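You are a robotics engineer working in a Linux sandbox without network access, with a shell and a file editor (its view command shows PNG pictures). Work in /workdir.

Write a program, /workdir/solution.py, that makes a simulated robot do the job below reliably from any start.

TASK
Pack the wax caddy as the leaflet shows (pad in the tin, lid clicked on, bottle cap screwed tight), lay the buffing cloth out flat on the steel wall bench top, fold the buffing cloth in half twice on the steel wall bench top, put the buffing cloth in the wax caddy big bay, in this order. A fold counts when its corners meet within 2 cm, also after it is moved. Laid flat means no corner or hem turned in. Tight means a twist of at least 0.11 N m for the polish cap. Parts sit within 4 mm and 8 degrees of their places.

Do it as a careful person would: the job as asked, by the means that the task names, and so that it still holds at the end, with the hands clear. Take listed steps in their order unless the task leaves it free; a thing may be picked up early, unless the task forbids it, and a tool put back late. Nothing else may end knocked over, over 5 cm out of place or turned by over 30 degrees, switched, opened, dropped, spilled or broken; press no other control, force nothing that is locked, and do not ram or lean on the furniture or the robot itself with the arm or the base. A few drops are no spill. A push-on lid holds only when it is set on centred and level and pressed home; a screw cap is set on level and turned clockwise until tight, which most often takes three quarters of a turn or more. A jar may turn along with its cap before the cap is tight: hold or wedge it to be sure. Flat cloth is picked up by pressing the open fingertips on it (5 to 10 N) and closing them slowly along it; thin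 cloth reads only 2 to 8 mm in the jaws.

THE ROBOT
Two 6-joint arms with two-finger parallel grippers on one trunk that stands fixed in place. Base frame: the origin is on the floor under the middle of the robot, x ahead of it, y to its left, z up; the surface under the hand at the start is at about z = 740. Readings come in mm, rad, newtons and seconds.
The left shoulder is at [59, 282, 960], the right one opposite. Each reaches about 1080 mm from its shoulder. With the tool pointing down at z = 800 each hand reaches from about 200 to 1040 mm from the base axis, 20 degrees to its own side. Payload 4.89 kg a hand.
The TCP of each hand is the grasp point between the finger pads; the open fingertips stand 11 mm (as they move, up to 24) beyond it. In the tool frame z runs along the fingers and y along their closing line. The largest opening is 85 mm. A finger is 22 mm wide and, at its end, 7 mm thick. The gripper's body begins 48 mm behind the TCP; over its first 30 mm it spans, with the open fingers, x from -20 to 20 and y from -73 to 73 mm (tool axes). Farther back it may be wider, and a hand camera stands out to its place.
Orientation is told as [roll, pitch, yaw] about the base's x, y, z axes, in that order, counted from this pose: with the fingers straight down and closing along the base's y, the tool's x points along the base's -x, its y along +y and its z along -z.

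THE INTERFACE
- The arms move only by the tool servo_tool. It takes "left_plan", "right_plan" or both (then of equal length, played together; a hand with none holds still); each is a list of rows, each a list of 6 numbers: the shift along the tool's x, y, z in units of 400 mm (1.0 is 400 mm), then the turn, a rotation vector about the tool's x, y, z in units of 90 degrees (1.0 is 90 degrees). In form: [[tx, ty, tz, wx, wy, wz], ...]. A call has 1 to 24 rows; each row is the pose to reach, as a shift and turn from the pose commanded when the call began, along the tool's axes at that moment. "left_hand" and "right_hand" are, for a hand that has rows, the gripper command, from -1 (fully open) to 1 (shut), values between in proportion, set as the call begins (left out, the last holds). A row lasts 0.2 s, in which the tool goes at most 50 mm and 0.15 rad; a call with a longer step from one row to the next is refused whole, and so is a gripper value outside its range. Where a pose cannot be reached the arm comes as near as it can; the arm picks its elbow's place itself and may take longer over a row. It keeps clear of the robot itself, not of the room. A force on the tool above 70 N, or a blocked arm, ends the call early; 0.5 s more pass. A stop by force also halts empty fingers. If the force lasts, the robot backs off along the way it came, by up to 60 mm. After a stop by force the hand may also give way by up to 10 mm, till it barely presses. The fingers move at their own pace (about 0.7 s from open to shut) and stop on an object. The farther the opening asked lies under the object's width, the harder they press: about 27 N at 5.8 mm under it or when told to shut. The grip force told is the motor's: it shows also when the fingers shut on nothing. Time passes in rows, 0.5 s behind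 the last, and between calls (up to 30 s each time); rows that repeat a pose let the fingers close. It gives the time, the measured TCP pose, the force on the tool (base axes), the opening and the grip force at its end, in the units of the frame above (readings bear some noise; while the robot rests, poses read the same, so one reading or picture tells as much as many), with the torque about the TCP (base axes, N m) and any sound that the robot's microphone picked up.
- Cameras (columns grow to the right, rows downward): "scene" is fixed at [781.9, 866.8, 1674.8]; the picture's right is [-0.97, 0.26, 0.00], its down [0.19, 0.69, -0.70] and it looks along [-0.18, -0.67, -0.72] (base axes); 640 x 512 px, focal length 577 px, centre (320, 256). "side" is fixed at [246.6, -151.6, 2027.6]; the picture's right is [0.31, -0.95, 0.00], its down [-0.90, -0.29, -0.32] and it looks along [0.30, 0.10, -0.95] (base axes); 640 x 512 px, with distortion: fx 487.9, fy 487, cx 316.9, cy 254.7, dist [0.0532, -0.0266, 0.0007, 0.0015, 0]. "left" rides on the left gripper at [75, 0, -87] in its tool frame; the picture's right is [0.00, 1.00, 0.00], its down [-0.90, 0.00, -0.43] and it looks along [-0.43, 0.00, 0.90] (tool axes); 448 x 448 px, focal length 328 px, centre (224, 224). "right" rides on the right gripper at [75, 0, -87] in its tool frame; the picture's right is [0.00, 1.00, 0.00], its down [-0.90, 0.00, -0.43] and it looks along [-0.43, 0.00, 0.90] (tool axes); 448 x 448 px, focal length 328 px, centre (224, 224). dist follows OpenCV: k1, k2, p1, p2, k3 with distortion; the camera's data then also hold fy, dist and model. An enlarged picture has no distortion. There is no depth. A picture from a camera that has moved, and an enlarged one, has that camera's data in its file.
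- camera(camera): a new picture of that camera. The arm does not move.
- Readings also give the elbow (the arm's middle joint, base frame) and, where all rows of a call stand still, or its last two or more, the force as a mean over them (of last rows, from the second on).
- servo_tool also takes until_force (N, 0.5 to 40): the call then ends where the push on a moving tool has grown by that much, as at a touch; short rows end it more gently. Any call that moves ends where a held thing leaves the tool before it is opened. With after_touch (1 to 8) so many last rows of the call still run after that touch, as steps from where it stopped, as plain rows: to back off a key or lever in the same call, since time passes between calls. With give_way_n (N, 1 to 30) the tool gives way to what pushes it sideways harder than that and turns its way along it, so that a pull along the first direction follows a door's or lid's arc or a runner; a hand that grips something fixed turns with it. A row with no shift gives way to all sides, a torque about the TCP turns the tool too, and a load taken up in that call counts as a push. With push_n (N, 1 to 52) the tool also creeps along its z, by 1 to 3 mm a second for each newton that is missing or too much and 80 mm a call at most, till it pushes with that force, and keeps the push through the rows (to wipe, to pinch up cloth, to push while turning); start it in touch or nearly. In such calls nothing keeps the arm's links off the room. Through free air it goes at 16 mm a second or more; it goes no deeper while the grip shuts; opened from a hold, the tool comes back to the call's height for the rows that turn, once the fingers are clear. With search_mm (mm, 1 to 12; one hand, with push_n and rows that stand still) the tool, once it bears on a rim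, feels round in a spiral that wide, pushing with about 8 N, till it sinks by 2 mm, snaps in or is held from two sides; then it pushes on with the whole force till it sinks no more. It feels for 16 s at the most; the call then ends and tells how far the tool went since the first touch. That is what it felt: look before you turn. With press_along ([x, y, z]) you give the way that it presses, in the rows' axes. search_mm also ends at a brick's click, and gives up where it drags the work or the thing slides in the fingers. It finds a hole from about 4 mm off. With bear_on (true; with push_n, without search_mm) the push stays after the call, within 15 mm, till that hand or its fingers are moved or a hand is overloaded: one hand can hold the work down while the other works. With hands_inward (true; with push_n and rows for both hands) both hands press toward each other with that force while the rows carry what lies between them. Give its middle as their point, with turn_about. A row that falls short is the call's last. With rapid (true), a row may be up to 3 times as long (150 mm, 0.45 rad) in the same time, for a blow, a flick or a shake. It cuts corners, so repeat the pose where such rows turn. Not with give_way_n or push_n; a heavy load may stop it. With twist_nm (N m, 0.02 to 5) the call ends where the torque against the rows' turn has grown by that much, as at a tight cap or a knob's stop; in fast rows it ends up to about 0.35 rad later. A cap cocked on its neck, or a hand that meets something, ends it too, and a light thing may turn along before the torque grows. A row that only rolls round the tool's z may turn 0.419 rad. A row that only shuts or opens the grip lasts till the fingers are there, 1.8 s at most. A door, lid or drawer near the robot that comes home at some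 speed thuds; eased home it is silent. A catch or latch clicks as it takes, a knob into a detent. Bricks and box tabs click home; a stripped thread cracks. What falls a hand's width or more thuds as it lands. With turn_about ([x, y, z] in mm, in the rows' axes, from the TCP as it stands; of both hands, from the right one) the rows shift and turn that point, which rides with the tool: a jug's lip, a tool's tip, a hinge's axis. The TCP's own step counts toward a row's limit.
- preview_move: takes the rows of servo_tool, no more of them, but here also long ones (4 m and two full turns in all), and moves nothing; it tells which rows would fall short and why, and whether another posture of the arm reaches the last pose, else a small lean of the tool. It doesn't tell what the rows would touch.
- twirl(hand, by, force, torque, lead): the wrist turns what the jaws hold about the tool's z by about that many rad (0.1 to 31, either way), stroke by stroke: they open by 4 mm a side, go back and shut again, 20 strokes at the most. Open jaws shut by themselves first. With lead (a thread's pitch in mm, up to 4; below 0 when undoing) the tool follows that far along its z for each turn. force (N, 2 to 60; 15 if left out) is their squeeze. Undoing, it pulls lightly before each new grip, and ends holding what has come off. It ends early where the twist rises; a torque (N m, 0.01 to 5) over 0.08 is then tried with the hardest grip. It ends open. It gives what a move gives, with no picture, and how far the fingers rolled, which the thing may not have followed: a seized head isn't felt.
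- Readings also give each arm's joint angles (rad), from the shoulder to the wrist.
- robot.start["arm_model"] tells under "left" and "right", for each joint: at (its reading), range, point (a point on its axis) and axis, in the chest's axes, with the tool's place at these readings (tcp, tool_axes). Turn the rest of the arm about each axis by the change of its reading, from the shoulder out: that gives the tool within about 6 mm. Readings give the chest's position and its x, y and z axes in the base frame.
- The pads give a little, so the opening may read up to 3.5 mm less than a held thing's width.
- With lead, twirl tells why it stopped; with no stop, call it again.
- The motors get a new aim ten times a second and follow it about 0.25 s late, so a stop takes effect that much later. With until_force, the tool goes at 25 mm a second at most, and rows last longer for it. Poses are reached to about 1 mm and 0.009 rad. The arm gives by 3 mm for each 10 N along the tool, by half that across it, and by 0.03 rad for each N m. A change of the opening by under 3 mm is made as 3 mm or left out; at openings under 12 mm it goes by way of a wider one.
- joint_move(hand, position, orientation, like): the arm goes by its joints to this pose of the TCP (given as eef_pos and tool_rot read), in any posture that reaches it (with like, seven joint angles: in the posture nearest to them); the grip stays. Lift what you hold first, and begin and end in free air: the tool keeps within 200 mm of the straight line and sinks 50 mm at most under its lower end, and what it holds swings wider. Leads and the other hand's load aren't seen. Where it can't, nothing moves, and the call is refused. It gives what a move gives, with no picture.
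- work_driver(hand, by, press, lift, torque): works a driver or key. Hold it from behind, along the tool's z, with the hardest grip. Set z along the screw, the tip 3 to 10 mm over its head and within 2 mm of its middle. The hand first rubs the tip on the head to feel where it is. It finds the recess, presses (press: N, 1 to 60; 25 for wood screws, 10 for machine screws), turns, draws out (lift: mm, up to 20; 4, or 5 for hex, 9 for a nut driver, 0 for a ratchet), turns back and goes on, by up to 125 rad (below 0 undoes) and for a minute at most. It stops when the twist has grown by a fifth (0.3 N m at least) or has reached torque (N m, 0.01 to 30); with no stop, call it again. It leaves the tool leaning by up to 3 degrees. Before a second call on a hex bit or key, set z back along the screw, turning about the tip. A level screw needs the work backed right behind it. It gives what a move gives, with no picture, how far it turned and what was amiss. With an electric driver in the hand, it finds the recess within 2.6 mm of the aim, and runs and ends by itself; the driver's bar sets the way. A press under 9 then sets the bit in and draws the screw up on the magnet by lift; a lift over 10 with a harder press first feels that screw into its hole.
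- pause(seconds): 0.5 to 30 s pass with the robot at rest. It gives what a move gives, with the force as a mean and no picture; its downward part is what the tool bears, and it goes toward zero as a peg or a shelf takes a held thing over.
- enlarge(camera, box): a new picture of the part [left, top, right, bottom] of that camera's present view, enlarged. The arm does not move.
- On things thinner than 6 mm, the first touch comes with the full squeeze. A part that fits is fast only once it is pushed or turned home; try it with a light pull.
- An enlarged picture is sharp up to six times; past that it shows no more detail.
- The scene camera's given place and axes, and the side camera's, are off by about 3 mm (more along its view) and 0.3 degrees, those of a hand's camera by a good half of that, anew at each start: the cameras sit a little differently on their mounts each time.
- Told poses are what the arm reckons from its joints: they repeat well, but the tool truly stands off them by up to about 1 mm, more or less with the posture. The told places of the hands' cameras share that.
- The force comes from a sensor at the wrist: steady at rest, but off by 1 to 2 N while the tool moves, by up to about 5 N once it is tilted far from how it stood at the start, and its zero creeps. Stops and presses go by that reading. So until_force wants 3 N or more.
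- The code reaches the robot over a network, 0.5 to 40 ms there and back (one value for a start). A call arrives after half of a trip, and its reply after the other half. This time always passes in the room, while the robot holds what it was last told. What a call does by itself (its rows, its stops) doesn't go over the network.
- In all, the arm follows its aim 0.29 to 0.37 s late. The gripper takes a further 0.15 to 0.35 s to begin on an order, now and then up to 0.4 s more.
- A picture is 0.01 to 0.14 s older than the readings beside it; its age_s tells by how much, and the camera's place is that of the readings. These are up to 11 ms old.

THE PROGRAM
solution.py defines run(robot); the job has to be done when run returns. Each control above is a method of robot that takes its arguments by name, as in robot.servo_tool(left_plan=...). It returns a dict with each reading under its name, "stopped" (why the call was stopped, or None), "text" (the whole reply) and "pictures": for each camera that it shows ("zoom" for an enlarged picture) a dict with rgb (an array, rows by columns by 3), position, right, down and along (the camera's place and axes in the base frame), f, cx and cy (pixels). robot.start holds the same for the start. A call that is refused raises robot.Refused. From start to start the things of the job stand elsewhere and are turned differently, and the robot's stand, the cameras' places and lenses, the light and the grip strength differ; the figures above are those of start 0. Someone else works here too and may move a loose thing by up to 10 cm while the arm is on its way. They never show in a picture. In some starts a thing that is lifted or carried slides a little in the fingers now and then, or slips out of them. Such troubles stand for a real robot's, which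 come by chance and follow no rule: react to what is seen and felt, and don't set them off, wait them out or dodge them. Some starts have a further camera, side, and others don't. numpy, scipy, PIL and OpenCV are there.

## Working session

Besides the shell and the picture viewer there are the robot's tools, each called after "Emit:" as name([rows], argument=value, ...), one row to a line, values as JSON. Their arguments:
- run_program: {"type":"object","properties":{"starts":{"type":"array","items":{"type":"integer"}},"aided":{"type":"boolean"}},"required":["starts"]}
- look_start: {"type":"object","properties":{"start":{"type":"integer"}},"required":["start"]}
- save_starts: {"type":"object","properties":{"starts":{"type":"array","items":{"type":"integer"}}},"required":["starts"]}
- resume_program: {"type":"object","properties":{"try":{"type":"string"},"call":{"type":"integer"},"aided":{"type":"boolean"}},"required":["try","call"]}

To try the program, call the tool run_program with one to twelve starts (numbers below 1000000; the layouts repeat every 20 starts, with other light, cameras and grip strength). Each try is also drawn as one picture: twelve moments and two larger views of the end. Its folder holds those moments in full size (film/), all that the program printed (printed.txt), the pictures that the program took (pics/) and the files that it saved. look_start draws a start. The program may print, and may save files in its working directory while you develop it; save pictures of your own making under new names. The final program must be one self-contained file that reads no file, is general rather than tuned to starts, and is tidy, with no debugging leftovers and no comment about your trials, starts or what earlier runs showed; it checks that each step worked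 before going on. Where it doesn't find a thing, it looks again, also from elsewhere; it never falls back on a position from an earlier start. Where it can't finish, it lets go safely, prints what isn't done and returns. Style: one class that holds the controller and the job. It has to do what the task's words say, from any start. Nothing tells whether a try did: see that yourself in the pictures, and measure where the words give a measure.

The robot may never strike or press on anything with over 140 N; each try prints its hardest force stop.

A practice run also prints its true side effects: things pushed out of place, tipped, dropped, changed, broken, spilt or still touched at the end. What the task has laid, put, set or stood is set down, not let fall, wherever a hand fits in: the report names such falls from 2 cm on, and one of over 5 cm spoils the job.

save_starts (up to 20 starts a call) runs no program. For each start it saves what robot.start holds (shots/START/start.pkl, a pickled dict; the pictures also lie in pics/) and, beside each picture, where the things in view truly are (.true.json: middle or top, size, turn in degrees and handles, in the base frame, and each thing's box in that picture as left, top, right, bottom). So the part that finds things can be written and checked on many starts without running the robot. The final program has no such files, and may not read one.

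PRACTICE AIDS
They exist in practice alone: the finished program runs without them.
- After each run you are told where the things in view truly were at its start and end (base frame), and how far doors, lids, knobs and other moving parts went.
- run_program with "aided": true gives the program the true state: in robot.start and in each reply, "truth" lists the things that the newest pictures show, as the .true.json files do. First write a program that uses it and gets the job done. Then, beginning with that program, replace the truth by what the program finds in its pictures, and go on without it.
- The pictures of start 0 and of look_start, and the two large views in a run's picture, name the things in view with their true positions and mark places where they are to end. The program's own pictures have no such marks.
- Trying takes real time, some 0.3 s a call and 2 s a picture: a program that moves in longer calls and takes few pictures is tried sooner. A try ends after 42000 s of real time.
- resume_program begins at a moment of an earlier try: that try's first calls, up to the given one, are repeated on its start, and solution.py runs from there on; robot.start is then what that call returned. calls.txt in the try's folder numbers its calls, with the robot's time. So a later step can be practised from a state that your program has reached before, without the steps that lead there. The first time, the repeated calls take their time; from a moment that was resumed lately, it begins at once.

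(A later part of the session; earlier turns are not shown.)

```bash
cd /workdir; ls; ls runs | tail -15; wc -l src/*
```

```text
__pycache__
chain.py
cv1.py
exp.py
exps
fl.py
lay.py
lg.py
lr.py
m1.png
m2.png
m3.png
mk.sh
mock.py
mock2.py
mock3.py
montage.py
off.py
pics
runs
shots
show_truth.py
solution.py
src
start0
t_corner.py
t_fit.py
t_fit2.py
t_flat.py
t_flat2.py
t_survey.py
tools.py
v
variants.txt
vg.py
vh.py
vs.py
044_start74
044_start75
045_start4
046_start76
046_start77
046_start78
046_start79
046_start80
046_start81
046_start82
046_start83
046_start84
046_start85
046_start86
046_start87
   55 src/00_head.py
  174 src/10_motion.py
   75 src/20_camera.py
  157 src/30_scene.py
  285 src/40_pack.py
  133 src/50_outline.py
  258 src/60_cloth.py
  155 src/70_fold.py
   29 src/90_main.py
   73 src/dev.py
 1394 total
```

```bash
cd /workdir; cat src/00_head.py src/10_motion.py src/20_camera.py
```

```text
from collections import namedtuple

import cv2
import numpy as np
from scipy import ndimage
from scipy.optimize import least_squares
from scipy.spatial.transform import Rotation

HANDS = ("left", "right")
OTHER = {"left": "right", "right": "left"}
SIDE = {"left": 1, "right": -1}
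ARM_BASE = {"left": np.array([60.0, 420.0]), "right": np.array([60.0, -420.0])}
PARKED = {"left": (400.0, 540.0), "right": (400.0, -390.0)}
REACH = 800.0
DOWN = np.diag([-1.0, 1.0, -1.0])
LENS = np.array([75.0, 0.0, -87.0])
TABLE = 740.0
QUARTER = np.pi / 2

# bite: how high over its foot the fingertips take a part. well, mouth, seat: where it goes,
# the height at which its foot enters and the height at which it rests. yaw: of the hand there.
Part = namedtuple("Part", "width height bite well mouth seat yaw")
PARTS = {
    "tin": Part(56, 38, 21, "big well", 760, 744, 0.8),
    "pad": Part(44, 16, 6.5, "big well", 782, 778, 0.8),
    "lid": Part(58, 24, 8, "big well", 782, 775.5, 0.8),
    "bottle": Part(38, 89, 40, "middle well", 760, 744, -QUARTER),
    "cap": Part(25, 17, 4, "middle well", 833, 827, 2.55),
    "brush": Part(27, 76, 32, "small well", 760, 744, -QUARTER),
}
# What a thing shows from above: a circle's radius, the colour in it, and its depth under the top.
CIRCLES = {
    "tin": (26, "yellow", 0), "pad": (21.7, "orange", 0), "filled tin": (26, "orange", 0), "lid": (28.5, "dark", 0),
    "bottle": (18.6, "white", 19), "cap": (12.3, "green", 0), "brush": (12.7, "dark", 6),
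    "big well": (29, "bluish", 0), "middle well": (20.2, "bluish", 0), "small well": (14.2, "bluish", 0),
}
# Places in the caddy, from its middle, along its long side and to the left of that.
CADDY = {"big well": (110, 67), "middle well": (110, -10.5), "small well": (110, -75), "bay": (-39, 0)}

EDGE = 401.0  # from the middle of the bay to the near edge of the bench

CLOTH = 297.0
DIAGONALS = np.array([[1, 1], [-1, 1], [-1, -1], [1, -1]]) / np.sqrt(2)
PINCH = 36.0
STEEP = 0.87
ROUNDS = 30
# A point of the cloth's outline. legs: the ways along the outline from it, anticlockwise and clockwise.
Corner = namedtuple("Corner", "xy legs inward index doubt")
# Where a hand can pinch the outline. onward: the way along it toward the other hand.
Hold = namedtuple("Hold", "xy onward doubt at_corner")


class Unfinished(Exception):
    """A step could not be done."""


class WaxKitJob:
    """Controller and job. A pose is [x, y, z, roll, pitch, yaw] in the base frame (mm, rad)."""

    def __init__(self, robot):
        self.robot = robot
        self.state = dict(robot.start)
        self.loose = {}
        self.packed = []
        self.caddy = {}
        self.leaflet = None
        self.cloth = None
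        self.work = None
        self.rounds = 0
        self.lens_error = {hand: np.zeros(2) for hand in HANDS}

    # ------------------------------------------------------------------ readings

    def note(self, reply):
        self.state.update(reply)
        return reply

    def pose(self, hand):
        """The measured pose, its yaw counted within the range of the last joint."""
        roll, pitch, yaw = self.state[hand + "_tool_rot"]
        joints = self.state[hand + "_joint angles"]
        roughly = SIDE[hand] * (joints[-1] - joints[0])
        return np.array([*self.state[hand + "_eef_pos"], roll, pitch, roughly + self.wrap(yaw - roughly)])

    def fingertips(self, hand):
        pose = self.pose(hand)
        return pose[:3] + self.tip(0) * self.axes(pose)[:, 2]

    def force(self, hand):
        return np.array(self.state[hand + "_contact_force"])

    def opening(self, hand):
        return self.state[hand + "_opening"]

    # ------------------------------------------------------------------ geometry

    @staticmethod
    def wrap(angle, period=2 * np.pi):
        return (angle + period / 2) % period - period / 2

    @staticmethod
    def unit(vector):
        return np.asarray(vector, float) / max(np.linalg.norm(vector), 1e-9)

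    @staticmethod
    def turned(vectors, angle):
        return np.asarray(vectors, float) @ [[np.cos(angle), np.sin(angle)], [-np.sin(angle), np.cos(angle)]]

    @staticmethod
    def bearing(vector):
        return np.arctan2(vector[1], vector[0])

    @staticmethod
    def axes(pose):
        return Rotation.from_euler("xyz", pose[3:]).as_matrix() @ DOWN

    @staticmethod
    def at(xy, z, yaw):
        return np.array([xy[0], xy[1], z, 0.0, 0.0, yaw])

    @staticmethod
    def tip(opening):
        """How far the fingertips stand beyond the TCP at this opening."""
        return 24.3 - 57.15 + np.sqrt(57.15 ** 2 - (opening / 2 - 6) ** 2)

    @staticmethod
    def heading(hand, xy):
        """The yaw at which the last joint is in the middle of its range when the hand is at xy."""
        ray = np.asarray(xy[:2]) - ARM_BASE[hand]
        return np.arctan2(ray[1], ray[0]) + SIDE[hand] * np.arcsin(min(1.0, 134 / np.linalg.norm(ray)))

    @staticmethod
    def stretch(hand, xy):
        return np.linalg.norm(np.asarray(xy[:2]) - ARM_BASE[hand])

    # -------------------------------------------------------------------- motion

    def play(self, tracks, grips=None, slips=3, **options):
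        """Runs equally long lists of poses, one for each hand that moves; goes on after so many slips from a hand."""
        for hand, width in (grips or {}).items():
            options[hand + "_hand"] = float(np.clip(1 - width / 42.5, -1, 1))
        done, total = 0, len(next(iter(tracks.values())))
        while True:
            starts = {hand: self.pose(hand) for hand in tracks}
            count = min(24, total - done)
            while count > 1 and any(abs(t[done + count - 1][5] - starts[h][5]) > 3.0 for h, t in tracks.items()):
                count -= 1
            for hand, track in tracks.items():
                back = self.axes(starts[hand]).T
                options[hand + "_plan"] = [
                    [*map(float, back @ (pose[:3] - starts[hand][:3]) / 400),
                     *map(float, Rotation.from_matrix(back @ self.axes(pose)).as_rotvec() / QUARTER)]
                    for pose in track[done:done + count]]
            reply = self.note(self.robot.servo_tool(**options))
            if slips and "left the tool" in (reply["stopped"] or ""):
                self.say("slip stop")  # dev
                slips -= 1
                done += int(np.argmin(sum(np.linalg.norm((np.array(track[done:done + count]) - self.pose(hand))[:, :3], axis=1)
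                                          for hand, track in tracks.items())))
            elif done + count == total or reply["stopped"]:
                return reply
            else:
                done += count
            tracks = self.bridged(tracks, done, options.get("rapid", False))
            total = len(next(iter(tracks.values())))

    def bridged(self, tracks, done, rapid):
        """The tracks with rows added where a hand lags too far behind its next row."""
        rows = self.between({h: self.pose(h) for h in tracks}, {h: t[done] for h, t in tracks.items()},
                            140 if rapid else 48, 0.42 if rapid else 0.14)
        return {hand: track[:done] + rows[hand] + track[done + 1:] for hand, track in tracks.items()}

    @staticmethod
    def between(starts, ends, step, turn):
        count = max(max(np.linalg.norm((ends[h] - starts[h])[:3]) / step,
                        np.linalg.norm((ends[h] - starts[h])[3:]) / turn) for h in starts)
        count = max(1, int(np.ceil(count)))
        return {h: list(np.linspace(starts[h], ends[h], count + 1)[1:]) for h in starts}

    def follow(self, paths, step=45.0, turn=0.14, hold=0, grips=None, **options):
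        """Moves one or both hands through their waypoints in straight lines."""
        tracks = {hand: [] for hand in paths}
        last = {hand: self.pose(hand) for hand in paths}
        for index in range(max(map(len, paths.values()))):
            ends = {hand: np.array(path[min(index, len(path) - 1)], float) for hand, path in paths.items()}
            for hand, rows in self.between(last, ends, step, turn).items():
                tracks[hand] += rows
            last = ends
        return self.play({h: t + [t[-1]] * hold for h, t in tracks.items()}, grips, **options)

    def move(self, hand, *poses, grip=None, **options):
        return self.follow({hand: poses}, grips=None if grip is None else {hand: grip}, **options)

    def fly(self, paths, grips=None):
        """A brisk move of empty hands through free air."""
        return self.follow(paths, step=90.0, turn=0.36, hold=1, grips=grips, rapid=True)

    def stand(self, grips, rows=1, **options):
        """Sets the grip of hands that stand still."""
        return self.play({hand: [self.pose(hand)] * rows for hand in grips}, grips, **options)

    def raised(self, hand, z):
        pose = self.pose(hand)
        pose[2] = max(pose[2], z)
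        return pose

    def detour(self, hand, goal, z):
        """Waypoints up to height z, round the leaflet and on to the goal."""
        start = self.raised(hand, z)
        over = np.array([*goal[:2], max(z, goal[2]), *goal[3:]])
        way = [start, over, goal]
        if self.leaflet is not None and abs(start[1] - goal[1]) > 30:
            front, (right, left) = self.leaflet[:, 0].min() - 75, self.leaflet[:, 1]
            if min(start[1], goal[1]) < left + 100 and max(start[1], goal[1]) > right - 100:
                way[1:1] = [np.array([min(pose[0], front), *pose[1:]]) for pose in (start, over)]
        kept = [self.pose(hand)]
        for pose in way[:-1]:
            if min(np.abs(pose - other).max() for other in (kept[-1], goal)) > 3:
                kept.append(pose)
        return kept[1:] + [goal]

    def travel(self, hand, goal, grip=None):
        """Takes an empty hand over everything that stands on the bench."""
        self.fly({hand: self.detour(hand, goal, 890)}, None if grip is None else {hand: grip})

    def park(self, hand):
        goal = self.at(PARKED[hand], 1040, 0.0)
        if np.linalg.norm((self.pose(hand) - goal)[:3]) > 20:
            self.travel(hand, goal)

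    # ------------------------------------------------------------------- cameras

    def picture(self, hand, around=None, half=None):
        """A hand camera's whole view, the open fingers blanked; or half (mm) each side of a point, enlarged."""
        if around is None:
            pic = self.note(self.robot.camera(camera=hand))["pictures"][hand]
            image = pic["rgb"].astype(np.float32)
            image[262:, :125] = image[262:, 325:] = image[425:] = np.nan
            return {**pic, "image": image}
        pose = self.pose(hand)
        axes = self.axes(pose)
        lens = {"position": pose[:3] + axes @ LENS, "right": axes[:, 1], "down": axes @ [-0.902, 0, -0.431],
                "along": axes @ [-0.431, 0, 0.902], "f": 328, "cx": 224, "cy": 224}
        size = np.clip(half * 328 / ((np.asarray(around) - lens["position"]) @ lens["along"]), 38, 223)
        middle = np.clip(self.project(lens, around), size, 448 - size)
        box = [int(round(edge)) for edge in (*(middle - size), *(middle + size))]
        pic = self.note(self.robot.enlarge(camera=hand, box=box))["pictures"]["zoom"]
        return {**pic, "image": pic["rgb"].astype(np.float32)}

    def eye(self, xy, height, offset=(0, 0), yaw=0.0):
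        """The pose in which the camera, so high over the bench and so far aside, sees xy clear of the fingers."""
        pose = np.array([0, 0, 0, -np.arctan2(offset[1], height), 0.235 + np.arctan2(offset[0], height), yaw])
        pose[:3] = [*(xy + self.turned(offset, yaw)), TABLE + height] - self.axes(pose) @ LENS
        return pose

    def overhead(self, xy, z, yaw):
        """The upright pose in which the camera stands over a point of the level z."""
        return self.at(xy + self.turned([LENS[0] - 10, 0], yaw), z + 190 + LENS[2], yaw)

    @staticmethod
    def project(pic, points):
        """Pixel coordinates (column, row) of points of the base frame."""
        ray = np.asarray(points, float) - pic["position"]
        depth = np.maximum(ray @ pic["along"], 1e-3)
        return np.stack([pic["cx"] + pic["f"] * (ray @ pic["right"]) / depth,
                         pic["cy"] + pic["f"] * (ray @ pic["down"]) / depth], -1) - 0.5

    @staticmethod
    def grid(low, high, pitch):
        return np.moveaxis(np.mgrid[low[0]:high[0]:pitch, low[1]:high[1]:pitch], 0, -1)

    def sample(self, pic, points, z):
        """The colours at these points of the level z; NaN where the picture does not show them."""
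        pixels = self.project(pic, np.concatenate([points, np.full((*points.shape[:-1], 1), z)], -1))
        return cv2.remap(pic["image"], pixels.astype(np.float32), None, cv2.INTER_LINEAR, borderValue=[np.nan] * 3)

    @staticmethod
    def tint(colours, name):
        """How clearly colours are of this kind: 0.5 is the border, 0 and 1 are sure."""
        red, green, blue = np.moveaxis(colours, -1, 0)
        top = np.maximum(np.maximum(red, green), blue) + 10
        excess = {
            "yellow": lambda: np.minimum(np.minimum(red, green) - blue - 0.18 * top, green - 0.7 * red) / top,
            "orange": lambda: np.minimum(red - blue - 0.45 * top, 0.75 * red - green) / top,
            "green": lambda: (green - np.maximum(red, blue)) / top - 0.08,
            "blue": lambda: np.minimum(blue - red - 0.2 * top, green - red) / top,
            "purple": lambda: (np.minimum(red, blue) - green) * 3 / (red + green + blue + 30) - 0.17,
            "bluish": lambda: (blue - red) / top + 0.02,
            "dark": lambda: np.minimum((150 - top) / 400, np.minimum(red - green, red - blue) / top + 0.15),
            "white": lambda: np.minimum((top - 125) / 400, np.minimum(red, blue) / top - 0.54),
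        }[name]()
        return np.clip(0.5 + 5 * excess, 0, 1)

    @staticmethod
    def mean_seen(layers, fewest=1):
        """The mean over the views that show a point; 0 where too few of them do."""
        seen = np.isfinite(layers).sum(0)
        return np.nansum(layers, 0) / np.maximum(seen, 1) * (seen >= fewest)

    @staticmethod
    def outline(mask):
        """The border of the largest patch of a mask, as array indices."""
        borders = cv2.findContours(mask.astype(np.uint8), cv2.RETR_EXTERNAL, cv2.CHAIN_APPROX_NONE)[0]
        return max(borders, key=cv2.contourArea)[:, 0, ::-1] if borders else np.zeros((0, 2), int)
```

```bash
cd /workdir; cat src/50_outline.py src/60_cloth.py
```

```text
    # ----------------------------------------------------------- seeing the cloth

    def trace(self, views, middle, half):
        """The cloth's outline, anticlockwise in steps of 1 mm, and its height, from the shift between views."""
        points = self.grid(middle - half, middle + half, 1.0)
        tints = np.array([self.tint(cv2.GaussianBlur(self.sample(pic, points, TABLE + 1), (0, 0), 0.8), "purple")
                          for pic in views])
        merged = self.mean_seen(tints)
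        cells = self.outline(merged > 0.5).astype(float)
        if len(cells) < 200:
            raise Unfinished("the cloth was lost from view")
        if cv2.contourArea(cells.astype(np.float32), True) < 0:
            cells = cells[::-1]
        cells = ndimage.gaussian_filter1d(cells, 1.2, axis=0, mode="wrap")
        run = np.cumsum(np.linalg.norm(cells - np.roll(cells, 1, 0), axis=1))
        cells = np.stack([np.interp(np.arange(run[-1]), run, column, period=run[-1]) for column in cells.T], -1)
        outward = self.turned(np.roll(cells, -3, 0) - np.roll(cells, 3, 0), -QUARTER)
        outward /= np.linalg.norm(outward, axis=1, keepdims=True) + 1e-6
        cells += 0.5 * outward
        shifts, slants = [], []
        for pic, tint in zip(views, tints):
            mask = np.zeros(merged.shape, np.uint8)
            cv2.fillPoly(mask, [self.outline(np.where(np.isnan(tint), merged, tint) > 0.5)[:, ::-1].copy()], 1)
            depth = cv2.distanceTransform(mask, cv2.DIST_L2, 5) - cv2.distanceTransform(1 - mask, cv2.DIST_L2, 5)
            shifts.append(ndimage.map_coordinates(cv2.GaussianBlur(depth, (0, 0), 1), cells.T, order=1))
            slants.append(((points[0, 0] + cells - pic["position"][:2]) * outward).sum(1) / (pic["position"][2] - TABLE))
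        slants = np.array(slants) - np.mean(slants, 0)
        heights = (np.array(shifts) * slants).sum(0) / ((slants ** 2).sum(0) + 1e-6)
        return points[0, 0] + cells, heights - np.clip(np.percentile(heights, 15), -3, 2)

    def corners(self, heights):
        """The points of the outline; doubt is small where it is square, sharp and low, as a free corner is."""
        border, count = self.cloth, len(self.cloth)
        ahead, behind = np.roll(border, -14, 0) - border, border - np.roll(border, 14, 0)
        bend = self.wrap(self.bearing(ahead.T) - self.bearing(behind.T))
        found = []
        for index in np.nonzero((bend == ndimage.maximum_filter1d(bend, 41, mode="wrap")) & (bend > 0.5))[0]:
            legs = [border[(index + side * np.arange(5, 26)) % count] for side in (1, -1)]
            ways = [self.unit(leg[11:].mean(0) - leg[:10].mean(0)) for leg in legs]
            crooked = max(np.std(leg @ self.turned(way, QUARTER)) for leg, way in zip(legs, ways))
            angle = self.wrap(self.bearing(ways[1]) - self.bearing(ways[0]) - QUARTER)
            inward = self.turned(ways[0], (angle + QUARTER) / 2)
            doubt = abs(angle) / 0.35 + crooked / 1.5 + self.bulk(heights, index)
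            found.append(Corner(border[index] - 1.5 * inward, ways, inward, index, doubt))
        return found

    @staticmethod
    def bulk(heights, index):
        """A measure of how high the outline stands round one of its points."""
        near, far = (np.clip(heights.take(index + np.arange(-span, span + 1), mode="wrap"), 0, 20).mean()
                     for span in (12, 40))
        return near / 3 + far / 8

    def share(self):
        """How much of the cloth's area its outline holds."""
        return cv2.contourArea(self.cloth.astype(np.float32)) / CLOTH ** 2

    def squared(self):
        """The outline turned square to the base, and the indices of its four outermost points."""
        angle = self.wrap(np.radians(cv2.minAreaRect(self.cloth.astype(np.float32))[2]), QUARTER)
        square = self.turned(self.cloth, -angle)
        return square, (square @ DIAGONALS.T).argmax(0)

    def pointed(self):
        """Tells whether the outline ends in four sharp tips; a corner that is turned in leaves a blunt one."""
        square, _ = self.squared()
        return all(np.ptp(square[square @ way > (square @ way).max() - 10] @ self.turned(way, QUARTER)) < 34
                   for way in DIAGONALS)

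    def lies_flat(self, heights):
        """Tells whether the outline is the whole square, with four free corners and no dent in a hem."""
        square, indices = self.squared()
        tips = square[indices].astype(np.float32)
        dent = max(cv2.pointPolygonTest(tips, tuple(xy), True) for xy in square[::4])
        side = np.linalg.norm(tips - np.roll(tips, 1, 0), axis=1).min()
        raised = heights.take(indices[:, None] + np.arange(-6, 7), mode="wrap").mean(1).max()
        if self.share() > 0.9: self.log("flat? side %.0f dent %.0f raised %.0f" % (side, dent, raised), self.pointed())  # dev
        return self.pointed() and self.share() > 0.965 and side > CLOTH - 17 and dent < 9 and raised < 7.5

    def spot_cloth(self, hand, around, half):
        """Looks down on where the cloth should be, or searches the bench; gives the picture and its middle."""
        for _ in range(4):
            self.fly({hand: self.detour(hand, self.eye(around, 520), 900),
                      OTHER[hand]: self.detour(OTHER[hand], self.at(PARKED[OTHER[hand]], 1040, 0.0), 900)}, {hand: 85})
            pic = self.picture(hand, [*around, TABLE], half)
            found = self.find_heap([pic])
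            if not found:
                self.survey([])
            middle = (self.cloth.min(0) + self.cloth.max(0)) / 2
            if found and np.abs(self.cloth - around).max() < half - 15:
                return pic, middle
            around, half = middle, 310
        raise Unfinished("the cloth could not be seen as a whole")

    def view_cloth(self, around):
        """Traces the cloth from above and from four sides; gives the heights along its outline."""
        pic, middle = self.spot_cloth("left", around, 310)
        views = [pic]
        for offset in ((-190, 0), (0, -190), (190, 0), (0, 190)):
            self.fly({"left": [self.eye(middle, 410, offset)]})
            views.append(self.picture("left", [*middle, TABLE], 250))
        self.cloth, heights = self.trace(views, middle, 270)
        return heights

    def gauge(self, hand, around, half):
        """Measures the flat or folded cloth: the middles of its left, near, right and far side, and its size.

        The two views are half a turn apart, so that the camera's own error cancels."""
        middles, sizes = [], []
        for yaw in (QUARTER, -QUARTER):
            self.fly({hand: self.detour(hand, self.eye(around, 200 + 1.5 * half, yaw=yaw), 900),
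                      OTHER[hand]: self.detour(OTHER[hand], self.at(PARKED[OTHER[hand]], 1040, 0.0), 900)}, {hand: 85})
            self.note(self.robot.pause(seconds=0.5))
            pic = self.picture(hand, [*around, TABLE], half)
            if not self.find_heap([pic]):
                return None, np.zeros(2)
            self.cloth = self.trace([pic], around, half)[0]
            square, tips = self.squared()
            halves = (square[tips] + square[np.roll(tips, -1)]) / 2
            middles.append(self.cloth[np.linalg.norm(square - halves[:, None], axis=2).argmin(1)])
            sizes.append(np.ptp(square, axis=0))
        self.gauged(middles, sizes)  # dev
        return np.mean(middles, 0), np.mean(sizes, 0)

    def outermost(self, pic, around, way):
        """The corner of the lying cloth that is near around and points this way, or None."""
        points = self.grid(around - 35, around + 35, 0.7)
        purple = cv2.blur(np.nan_to_num(self.tint(self.sample(pic, points, TABLE + 2), "purple")), (3, 3)) > 0.5
        if purple.mean() < 0.02:
            return None
        corner = points[purple][(points[purple] @ way).argmax()]
        return corner if np.abs(corner - around).max() < 32 else None

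    # --------------------------------------------------------- handling the cloth

    def leaning(self, xy, z, yaw, forward=(0, 0), lean=0.0):
        """The pose with the shut fingertips at xy and z and the hand leaning forward over them."""
        turn = Rotation.from_rotvec([-lean * forward[1], lean * forward[0], 0]) * Rotation.from_euler("z", yaw)
        roll, pitch, about = turn.as_euler("xyz")
        return np.array([*([*xy, z] + turn.apply([0, 0, self.tip(0)])), roll, pitch, yaw + self.wrap(about - yaw)])

    def abreast(self, way, width, **options):
        """Moves both hands, so far apart, through steps of (middle, z, turn of their line, yaws to it, lean)."""
        return self.follow(
            {hand: [self.leaning(middle + self.turned([0, SIDE[hand] * width / 2], turn), z, turn + yaws[index], *lean)
                    for middle, z, turn, yaws, *lean in way] for index, hand in enumerate(HANDS)}, **options)

    @staticmethod
    def elbow_room(turn):
        """How near the hands may come to each other when their line is turned so far from the y axis."""
        return 132 + 70 * np.sin(turn) ** 2

    def awkward(self, hand, xy, yaw):
        """By how much (mm) a hand on the bench there would overreach or crowd what stands near."""
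        gap = np.maximum(*self.gaps(self.leaning(xy, TABLE, yaw), 40, self.obstacles("cloth"))).min()
        return (3 * max(0, self.stretch(hand, xy) - REACH - 40) + max(0, 230 - xy[0]) + 3 * max(0, 5 - gap)
                + 200 * max(0, abs(yaw - self.heading(hand, xy)) - 2.8))

    def touch(self, spots, opening, push):
        """Presses the open fingertips on the cloth at {hand: (xy, yaw)}; False if a hand does not get there."""
        grips = dict.fromkeys(spots, opening)
        hover = {hand: self.at(xy, 830, yaw) for hand, (xy, yaw) in spots.items()}
        self.fly({hand: self.detour(hand, pose, 900) for hand, pose in hover.items()}, grips)
        if any(np.linalg.norm((self.pose(hand) - pose)[:3]) > 8 for hand, pose in hover.items()):
            self.say("blocked")  # dev
            return False
        self.follow({hand: [self.at(xy, TABLE + 4 + self.tip(opening), yaw)] for hand, (xy, yaw) in spots.items()},
                    step=25)
        self.stand(grips, rows=3, push_n=push)
        return True

    def lift_off(self, hands):
        self.follow({hand: [self.raised(hand, 830)] for hand in hands}, step=25)

    def holds_cloth(self, *hands):
        return all(1.3 < self.opening(hand) < 20 for hand in hands)

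    def pinch(self, spots, slack=None, trial=0.0):
        """Pinches the cloth up at the spots, the hands first pushing it together by slack, and lifts it by trial;
        False if a hand misses it or loses it."""
        self.log("spots", {h: (xy.round(), round(float(np.degrees(y)))) for h, (xy, y) in spots.items()})  # dev
        if not self.touch(spots, PINCH, 7):
            return False
        if slack is not None:
            self.follow({hand: [self.pose(hand) - [*(SIDE[hand] * slack / 2), 0, 0, 0, 0]] for hand in HANDS},
                        step=6, push_n=7)
        self.stand(dict.fromkeys(spots, 0), rows=2, push_n=7)
        self.say("shut", spots)  # dev
        if trial and self.holds_cloth(*spots):
            pressing = {hand: self.pose(hand) for hand in spots}
            self.follow({hand: [pose + [0, 0, trial, 0, 0, 0]] for hand, pose in pressing.items()}, step=20, hold=2)
            self.say("trial", spots)  # dev
            if not self.holds_cloth(*spots):
                self.follow({hand: [pose + [0, 0, 3, 0, 0, 0]] for hand, pose in pressing.items()}, step=20)
        if self.holds_cloth(*spots):
            return True
        self.unpinch(spots)
        return False

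    def unpinch(self, hands):
        """Opens the pressing fingertips, which smooths out what they gathered, and lifts them off."""
        self.stand(dict.fromkeys(hands, PINCH + 6), rows=3, push_n=5)
        self.lift_off(hands)

    # ---------------------------------------------------------------- laying flat

    def trail(self, hand, body):
        """Hangs the cloth from one hand and lays it down by drawing it over the bench; body: where it lay."""
        start = self.pose(hand)

        def plan(forward):
            yaw = start[5] + self.wrap(self.bearing(-forward) - self.bearing(body))
            ends = self.work - 260 * forward, self.work + 230 * forward
            return 20 * abs(yaw - start[5]) + sum(self.awkward(hand, xy, yaw) for xy in ends), yaw, forward, *ends
        _, yaw, forward, first, last = min(map(plan, DIAGONALS), key=lambda option: option[0])
        self.move(hand, self.raised(hand, 860), *self.detour(hand, self.at(first, 1174, yaw), 1174), step=40, hold=3)
        self.move(hand, *(self.leaning(first + run * forward, TABLE + z, yaw)
                          for run, z in ((140, 375), (268, 300), (365, 195), (420, 120))), step=148, rapid=True)
        self.move(hand, self.leaning(last, TABLE + 35, yaw), self.leaning(last - 20 * forward, TABLE + 3, yaw), step=20)
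        self.say("trailed %s" % forward, [hand])  # dev
        self.unpinch([hand])

    def hoist(self, corner, inset):
        """Shakes the cloth out by one corner; False if that is not caught."""
        holds = [(corner.xy + self.turned([inset, 12 * sense], self.bearing(leg)), self.bearing(leg) + half)
                 for sense, leg in zip((1, -1), corner.legs) for half in (QUARTER, -QUARTER)]
        if self.ACROSS: holds = [(corner.xy + (inset + 6) * corner.inward, self.bearing(corner.inward) + half) for half in (QUARTER, -QUARTER)]  # dev
        hand, xy, yaw = min(((hand, xy, self.wrap(yaw)) for hand in HANDS for xy, yaw in holds),
                            key=lambda hold: self.stretch(*hold[:2]) + 10 * self.awkward(*hold) + 10 * abs(hold[2]))
        self.park(OTHER[hand])
        if not self.pinch({hand: (xy, yaw)}, trial=60):
            return False
        self.trail(hand, corner.inward)
        return True

    def holds_along(self, corners, heights, sense, inset):
        """The holds from which the other hand is reached anticlockwise (sense 1) or clockwise (-1)."""
        holds = []
        for corner in corners:
            onward = corner.legs[sense < 0]
            holds.append(Hold(corner.xy + self.turned([inset, 12 * sense], self.bearing(onward)), onward, corner.doubt, True))
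        for index in range(0, len(self.cloth), 12):
            behind, ahead = self.cloth.take([index - 20 * sense, index + 20 * sense], 0, mode="wrap")
            onward = self.unit(ahead - behind)
            doubt = 3 + self.bulk(heights, index) + (40 - np.linalg.norm(ahead - behind)) / 2
            holds.append(Hold((ahead + behind) / 2 + self.turned(12 * onward, sense * QUARTER), onward, doubt, False))
        border = self.cloth.astype(np.float32)
        return [hold._replace(doubt=hold.doubt + sum(
            max(0, 4 - cv2.pointPolygonTest(border, tuple(hold.xy + finger * hold.onward), True)) / 3 for finger in (-21, 21)))
            for hold in holds]

    def pairing(self, left, right, tried):
        """How poor two holds are as the ends of one hem, and the hands' spots there."""
        across = left.xy - right.xy
        turn, width = self.wrap(self.bearing(across) - QUARTER), np.linalg.norm(across)
        whole = left.at_corner and right.at_corner
        sure = max(left.doubt, right.doubt) < 2.5
        cost = (3 * max(0, abs(turn) - 1.3) + max(0, self.elbow_room(turn) + 22 - width) / 4
                + 3.5 * (width > CLOTH - 45) + (0 if whole else abs(width - 225) / 70))
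        spots = {}
        for hand, hold in zip(HANDS, (left, right)):
            twist = self.wrap(self.bearing(hold.onward) + SIDE[hand] * QUARTER - turn)
            spots[hand] = hold.xy, turn + twist
            cost += hold.doubt + (0.8 if sure else 2.2) * abs(twist) + 2 * sum(np.hypot(*(hold.xy - xy)) < 35 for xy in tried)
        return cost, spots

    def best_hem(self, corners, heights, inset, tried, near_bonus):
        """The cost and the spots of the best hold for two hands, and the side (x) on which the cloth lies of them."""
        holds = {sense: self.holds_along(corners, heights, sense, inset) for sense in (1, -1)}
        pairs = [(*self.pairing(left, right, tried), side) for side in (1, -1)
                 for left in holds[side] for right in holds[-side] if left.at_corner or right.at_corner]
        pairs = [(cost + sum(self.awkward(hand, *spot) for hand, spot in spots.items()) / 8, spots, side)
                 for cost, spots, side in sorted(pairs, key=lambda pair: pair[0])[:200]]
        return min(pairs, key=lambda pair: pair[0] + near_bonus * (pair[2] > 0))

    def take_hem(self, spots):
        """Pinches the cloth at both spots, lifts it and draws it taut; gives the width, or None if it is lost."""
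        across = spots["left"][0] - spots["right"][0]
        turn = self.wrap(self.bearing(across) - QUARTER)
        slack = min(PINCH, np.linalg.norm(across) - self.elbow_room(turn))
        if not self.pinch(spots, slack * self.unit(across) if slack > 5 else None, trial=70):
            return None
        left, right = (self.pose(hand) for hand in HANDS)
        middle, twists = (left + right)[:2] / 2, np.array([left[5], right[5]]) - turn
        way = [(middle + (self.work - middle) * done, z, turn * (1 - done), twists * (1 - done))
               for done, z in ((0, 1036), (0.33, 1066), (0.67, 1066), (1, 1066))]
        self.abreast(way, max(self.elbow_room(turn), 0.95 * np.linalg.norm((left - right)[:2])), step=40)
        self.say("lifted")  # dev
        if self.holds_cloth(*HANDS) and self.pose("left")[2] > 1050:
            self.abreast(way[-1:], 380, step=5, until_force=3)
            width = np.linalg.norm((self.pose("left") - self.pose("right"))[:2]) - 8
            self.say("taut %.0f" % (width + 8))  # dev
            if self.holds_cloth(*HANDS):
                return width
        hand = "left" if self.holds_cloth("left") else "right"
        self.stand({OTHER[hand]: 40})
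        self.park(OTHER[hand])
        self.trail(hand, self.work - self.pose(hand)[:2])
        return None

    def spread(self, width, side, over_edge):
        """Lays the hanging cloth down so that it trails behind the held hem on this side (x).

        A brisk pull makes the lower hem land trailing; drawn up over the bench's edge, it is unrolled from below."""
        def way(*steps):
            return [(self.work + (side * x, 0), TABLE + z, 0, (0, 0)) for x, z in steps]
        if over_edge:
            edge = self.work[0] - self.caddy["bay"][0] + EDGE
            steps = (-70, 300), (50, 295), (50, 160), (-30, 175), (-130, 220), (-200, 200), (-330, 45)
            self.abreast(way(*((edge + x, z) for x, z in steps)), width, step=30)
        else:
            tall = 0.78 if width > 260 else 1
            self.abreast(way((195, 312 * tall)), width, step=35, hold=3)
            steps = (53, 280), (-67, 195), (-132, 115), (-162, 70)
            self.abreast(way(*((x, z * tall) for x, z in steps)), width, step=148, rapid=True)
        self.say("drawn")  # dev
        self.abreast(way((-200, 26)), width, step=20)
        self.abreast(way((-192, 1)), width - 16, step=10)
        self.stand(dict.fromkeys(HANDS, 40), rows=3, push_n=5)
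        self.follow({hand: [self.pose(hand) + [0, SIDE[hand] * 28, 0, 0, 0, 0]] for hand in HANDS}, step=6, push_n=5)
        self.lift_off(HANDS)

    def haul(self, side):
        """Draws the cloth along by its two corners on this side (x), which pulls out its wrinkles."""
        ways = {hand: np.array([side, SIDE[hand]]) for hand in HANDS}
        spots = {hand: (self.cloth[(self.cloth @ way).argmax()] - 20 * way, 0.0) for hand, way in ways.items()}
        room = min(80, min(185 - side * (xy[0] - self.work[0]) for xy, _ in spots.values()))
        apart = np.clip((CLOTH - 36 - np.linalg.norm(spots["left"][0] - spots["right"][0])) / 2, 3, 15)
        if room > 20 and self.touch(spots, 10, 5):
            self.follow({hand: [self.pose(hand) + [side * room, apart * SIDE[hand], 0, 0, 0, 0]] for hand in HANDS},
                        step=12, push_n=5)
            self.lift_off(HANDS)

    def turn_round(self, angle):
        """Turns the lying cloth about its middle, in strokes of both hands' fingertips."""
        strokes = int(np.ceil(abs(angle) / 1.7))
        turns, middle = np.linspace(-angle, angle, 9) / strokes / 2, self.cloth.mean(0)
        for _ in range(strokes):
            ways = {hand: [(xy + self.turned([0, SIDE[hand] * 115], turn), turn)
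                           for xy, turn in zip(np.linspace(middle, self.work, 9), turns)] for hand in HANDS}
            if self.touch({hand: way[0] for hand, way in ways.items()}, 10, 5):
                self.follow({hand: [self.at(xy, self.pose(hand)[2], yaw) for xy, yaw in way[1:]]
                             for hand, way in ways.items()}, step=25, push_n=5)
                self.lift_off(HANDS)
                middle = self.work

    def flatten(self):
        """Works the cloth by its free corners till it is seen to lie flat.

        What still lies tucked under after it was spread by a whole hem is unrolled over the bench's near edge;
        the cloth is first turned round if it would trail away from that."""
        around, tried, hauls, stubborn, turned = self.cloth.mean(0), [], [], False, False
        while self.rounds < ROUNDS:
            self.rounds += 1
            heights = self.view_cloth(around)
            corners, around, opened = self.corners(heights), self.cloth.mean(0), self.share() > 0.8
            self.viewed(corners)  # dev
            if self.lies_flat(heights):
                return
            if opened and (len(hauls) == 2 or hauls and self.pointed()):
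                self.log("HAUL")  # dev
                self.haul(hauls.pop())
                continue
            if not corners:
                continue
            inset = (30, 35, 26)[len(tried) // 2 % 3]
            cost, spots, side = self.best_hem(corners, heights, inset, tried, 6 if turned else 1.2)
            self.log("pair %.1f" % cost, side)  # dev
            hauls = []
            if cost > 13:
                corner = min(corners, key=lambda corner: corner.doubt + sum(np.hypot(*(corner.xy - xy)) < 20 for xy in tried))
                self.log("HOIST", corner.xy, round(corner.doubt, 1))  # dev
                tried += [corner.xy] * 2
                if self.hoist(corner, inset):
                    around, tried = self.work, []
            elif opened and stubborn and side > 0 and not turned:
                self.log("TURN")  # dev
                self.turn_round(self.wrap(-QUARTER - self.bearing(spots["left"][0] - spots["right"][0])))
                around, tried, turned = self.work, [], True
            else:
                self.log("SPREAD")  # dev
                width = self.take_hem(spots)
                tried += [xy for xy, _ in spots.values()]
                if width:
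                    whole = 180 < width < 235
                    self.log("EDGE" if whole and side < 0 and (stubborn or self.EAGER) else "FLING")  # dev
                    self.spread(width, side, whole and side < 0 and (stubborn or self.EAGER))
                    around, tried, hauls, turned = self.work, [], [-side, side] if whole else [], False
                    stubborn = stubborn or whole
        raise Unfinished("the cloth could not be laid flat")
```

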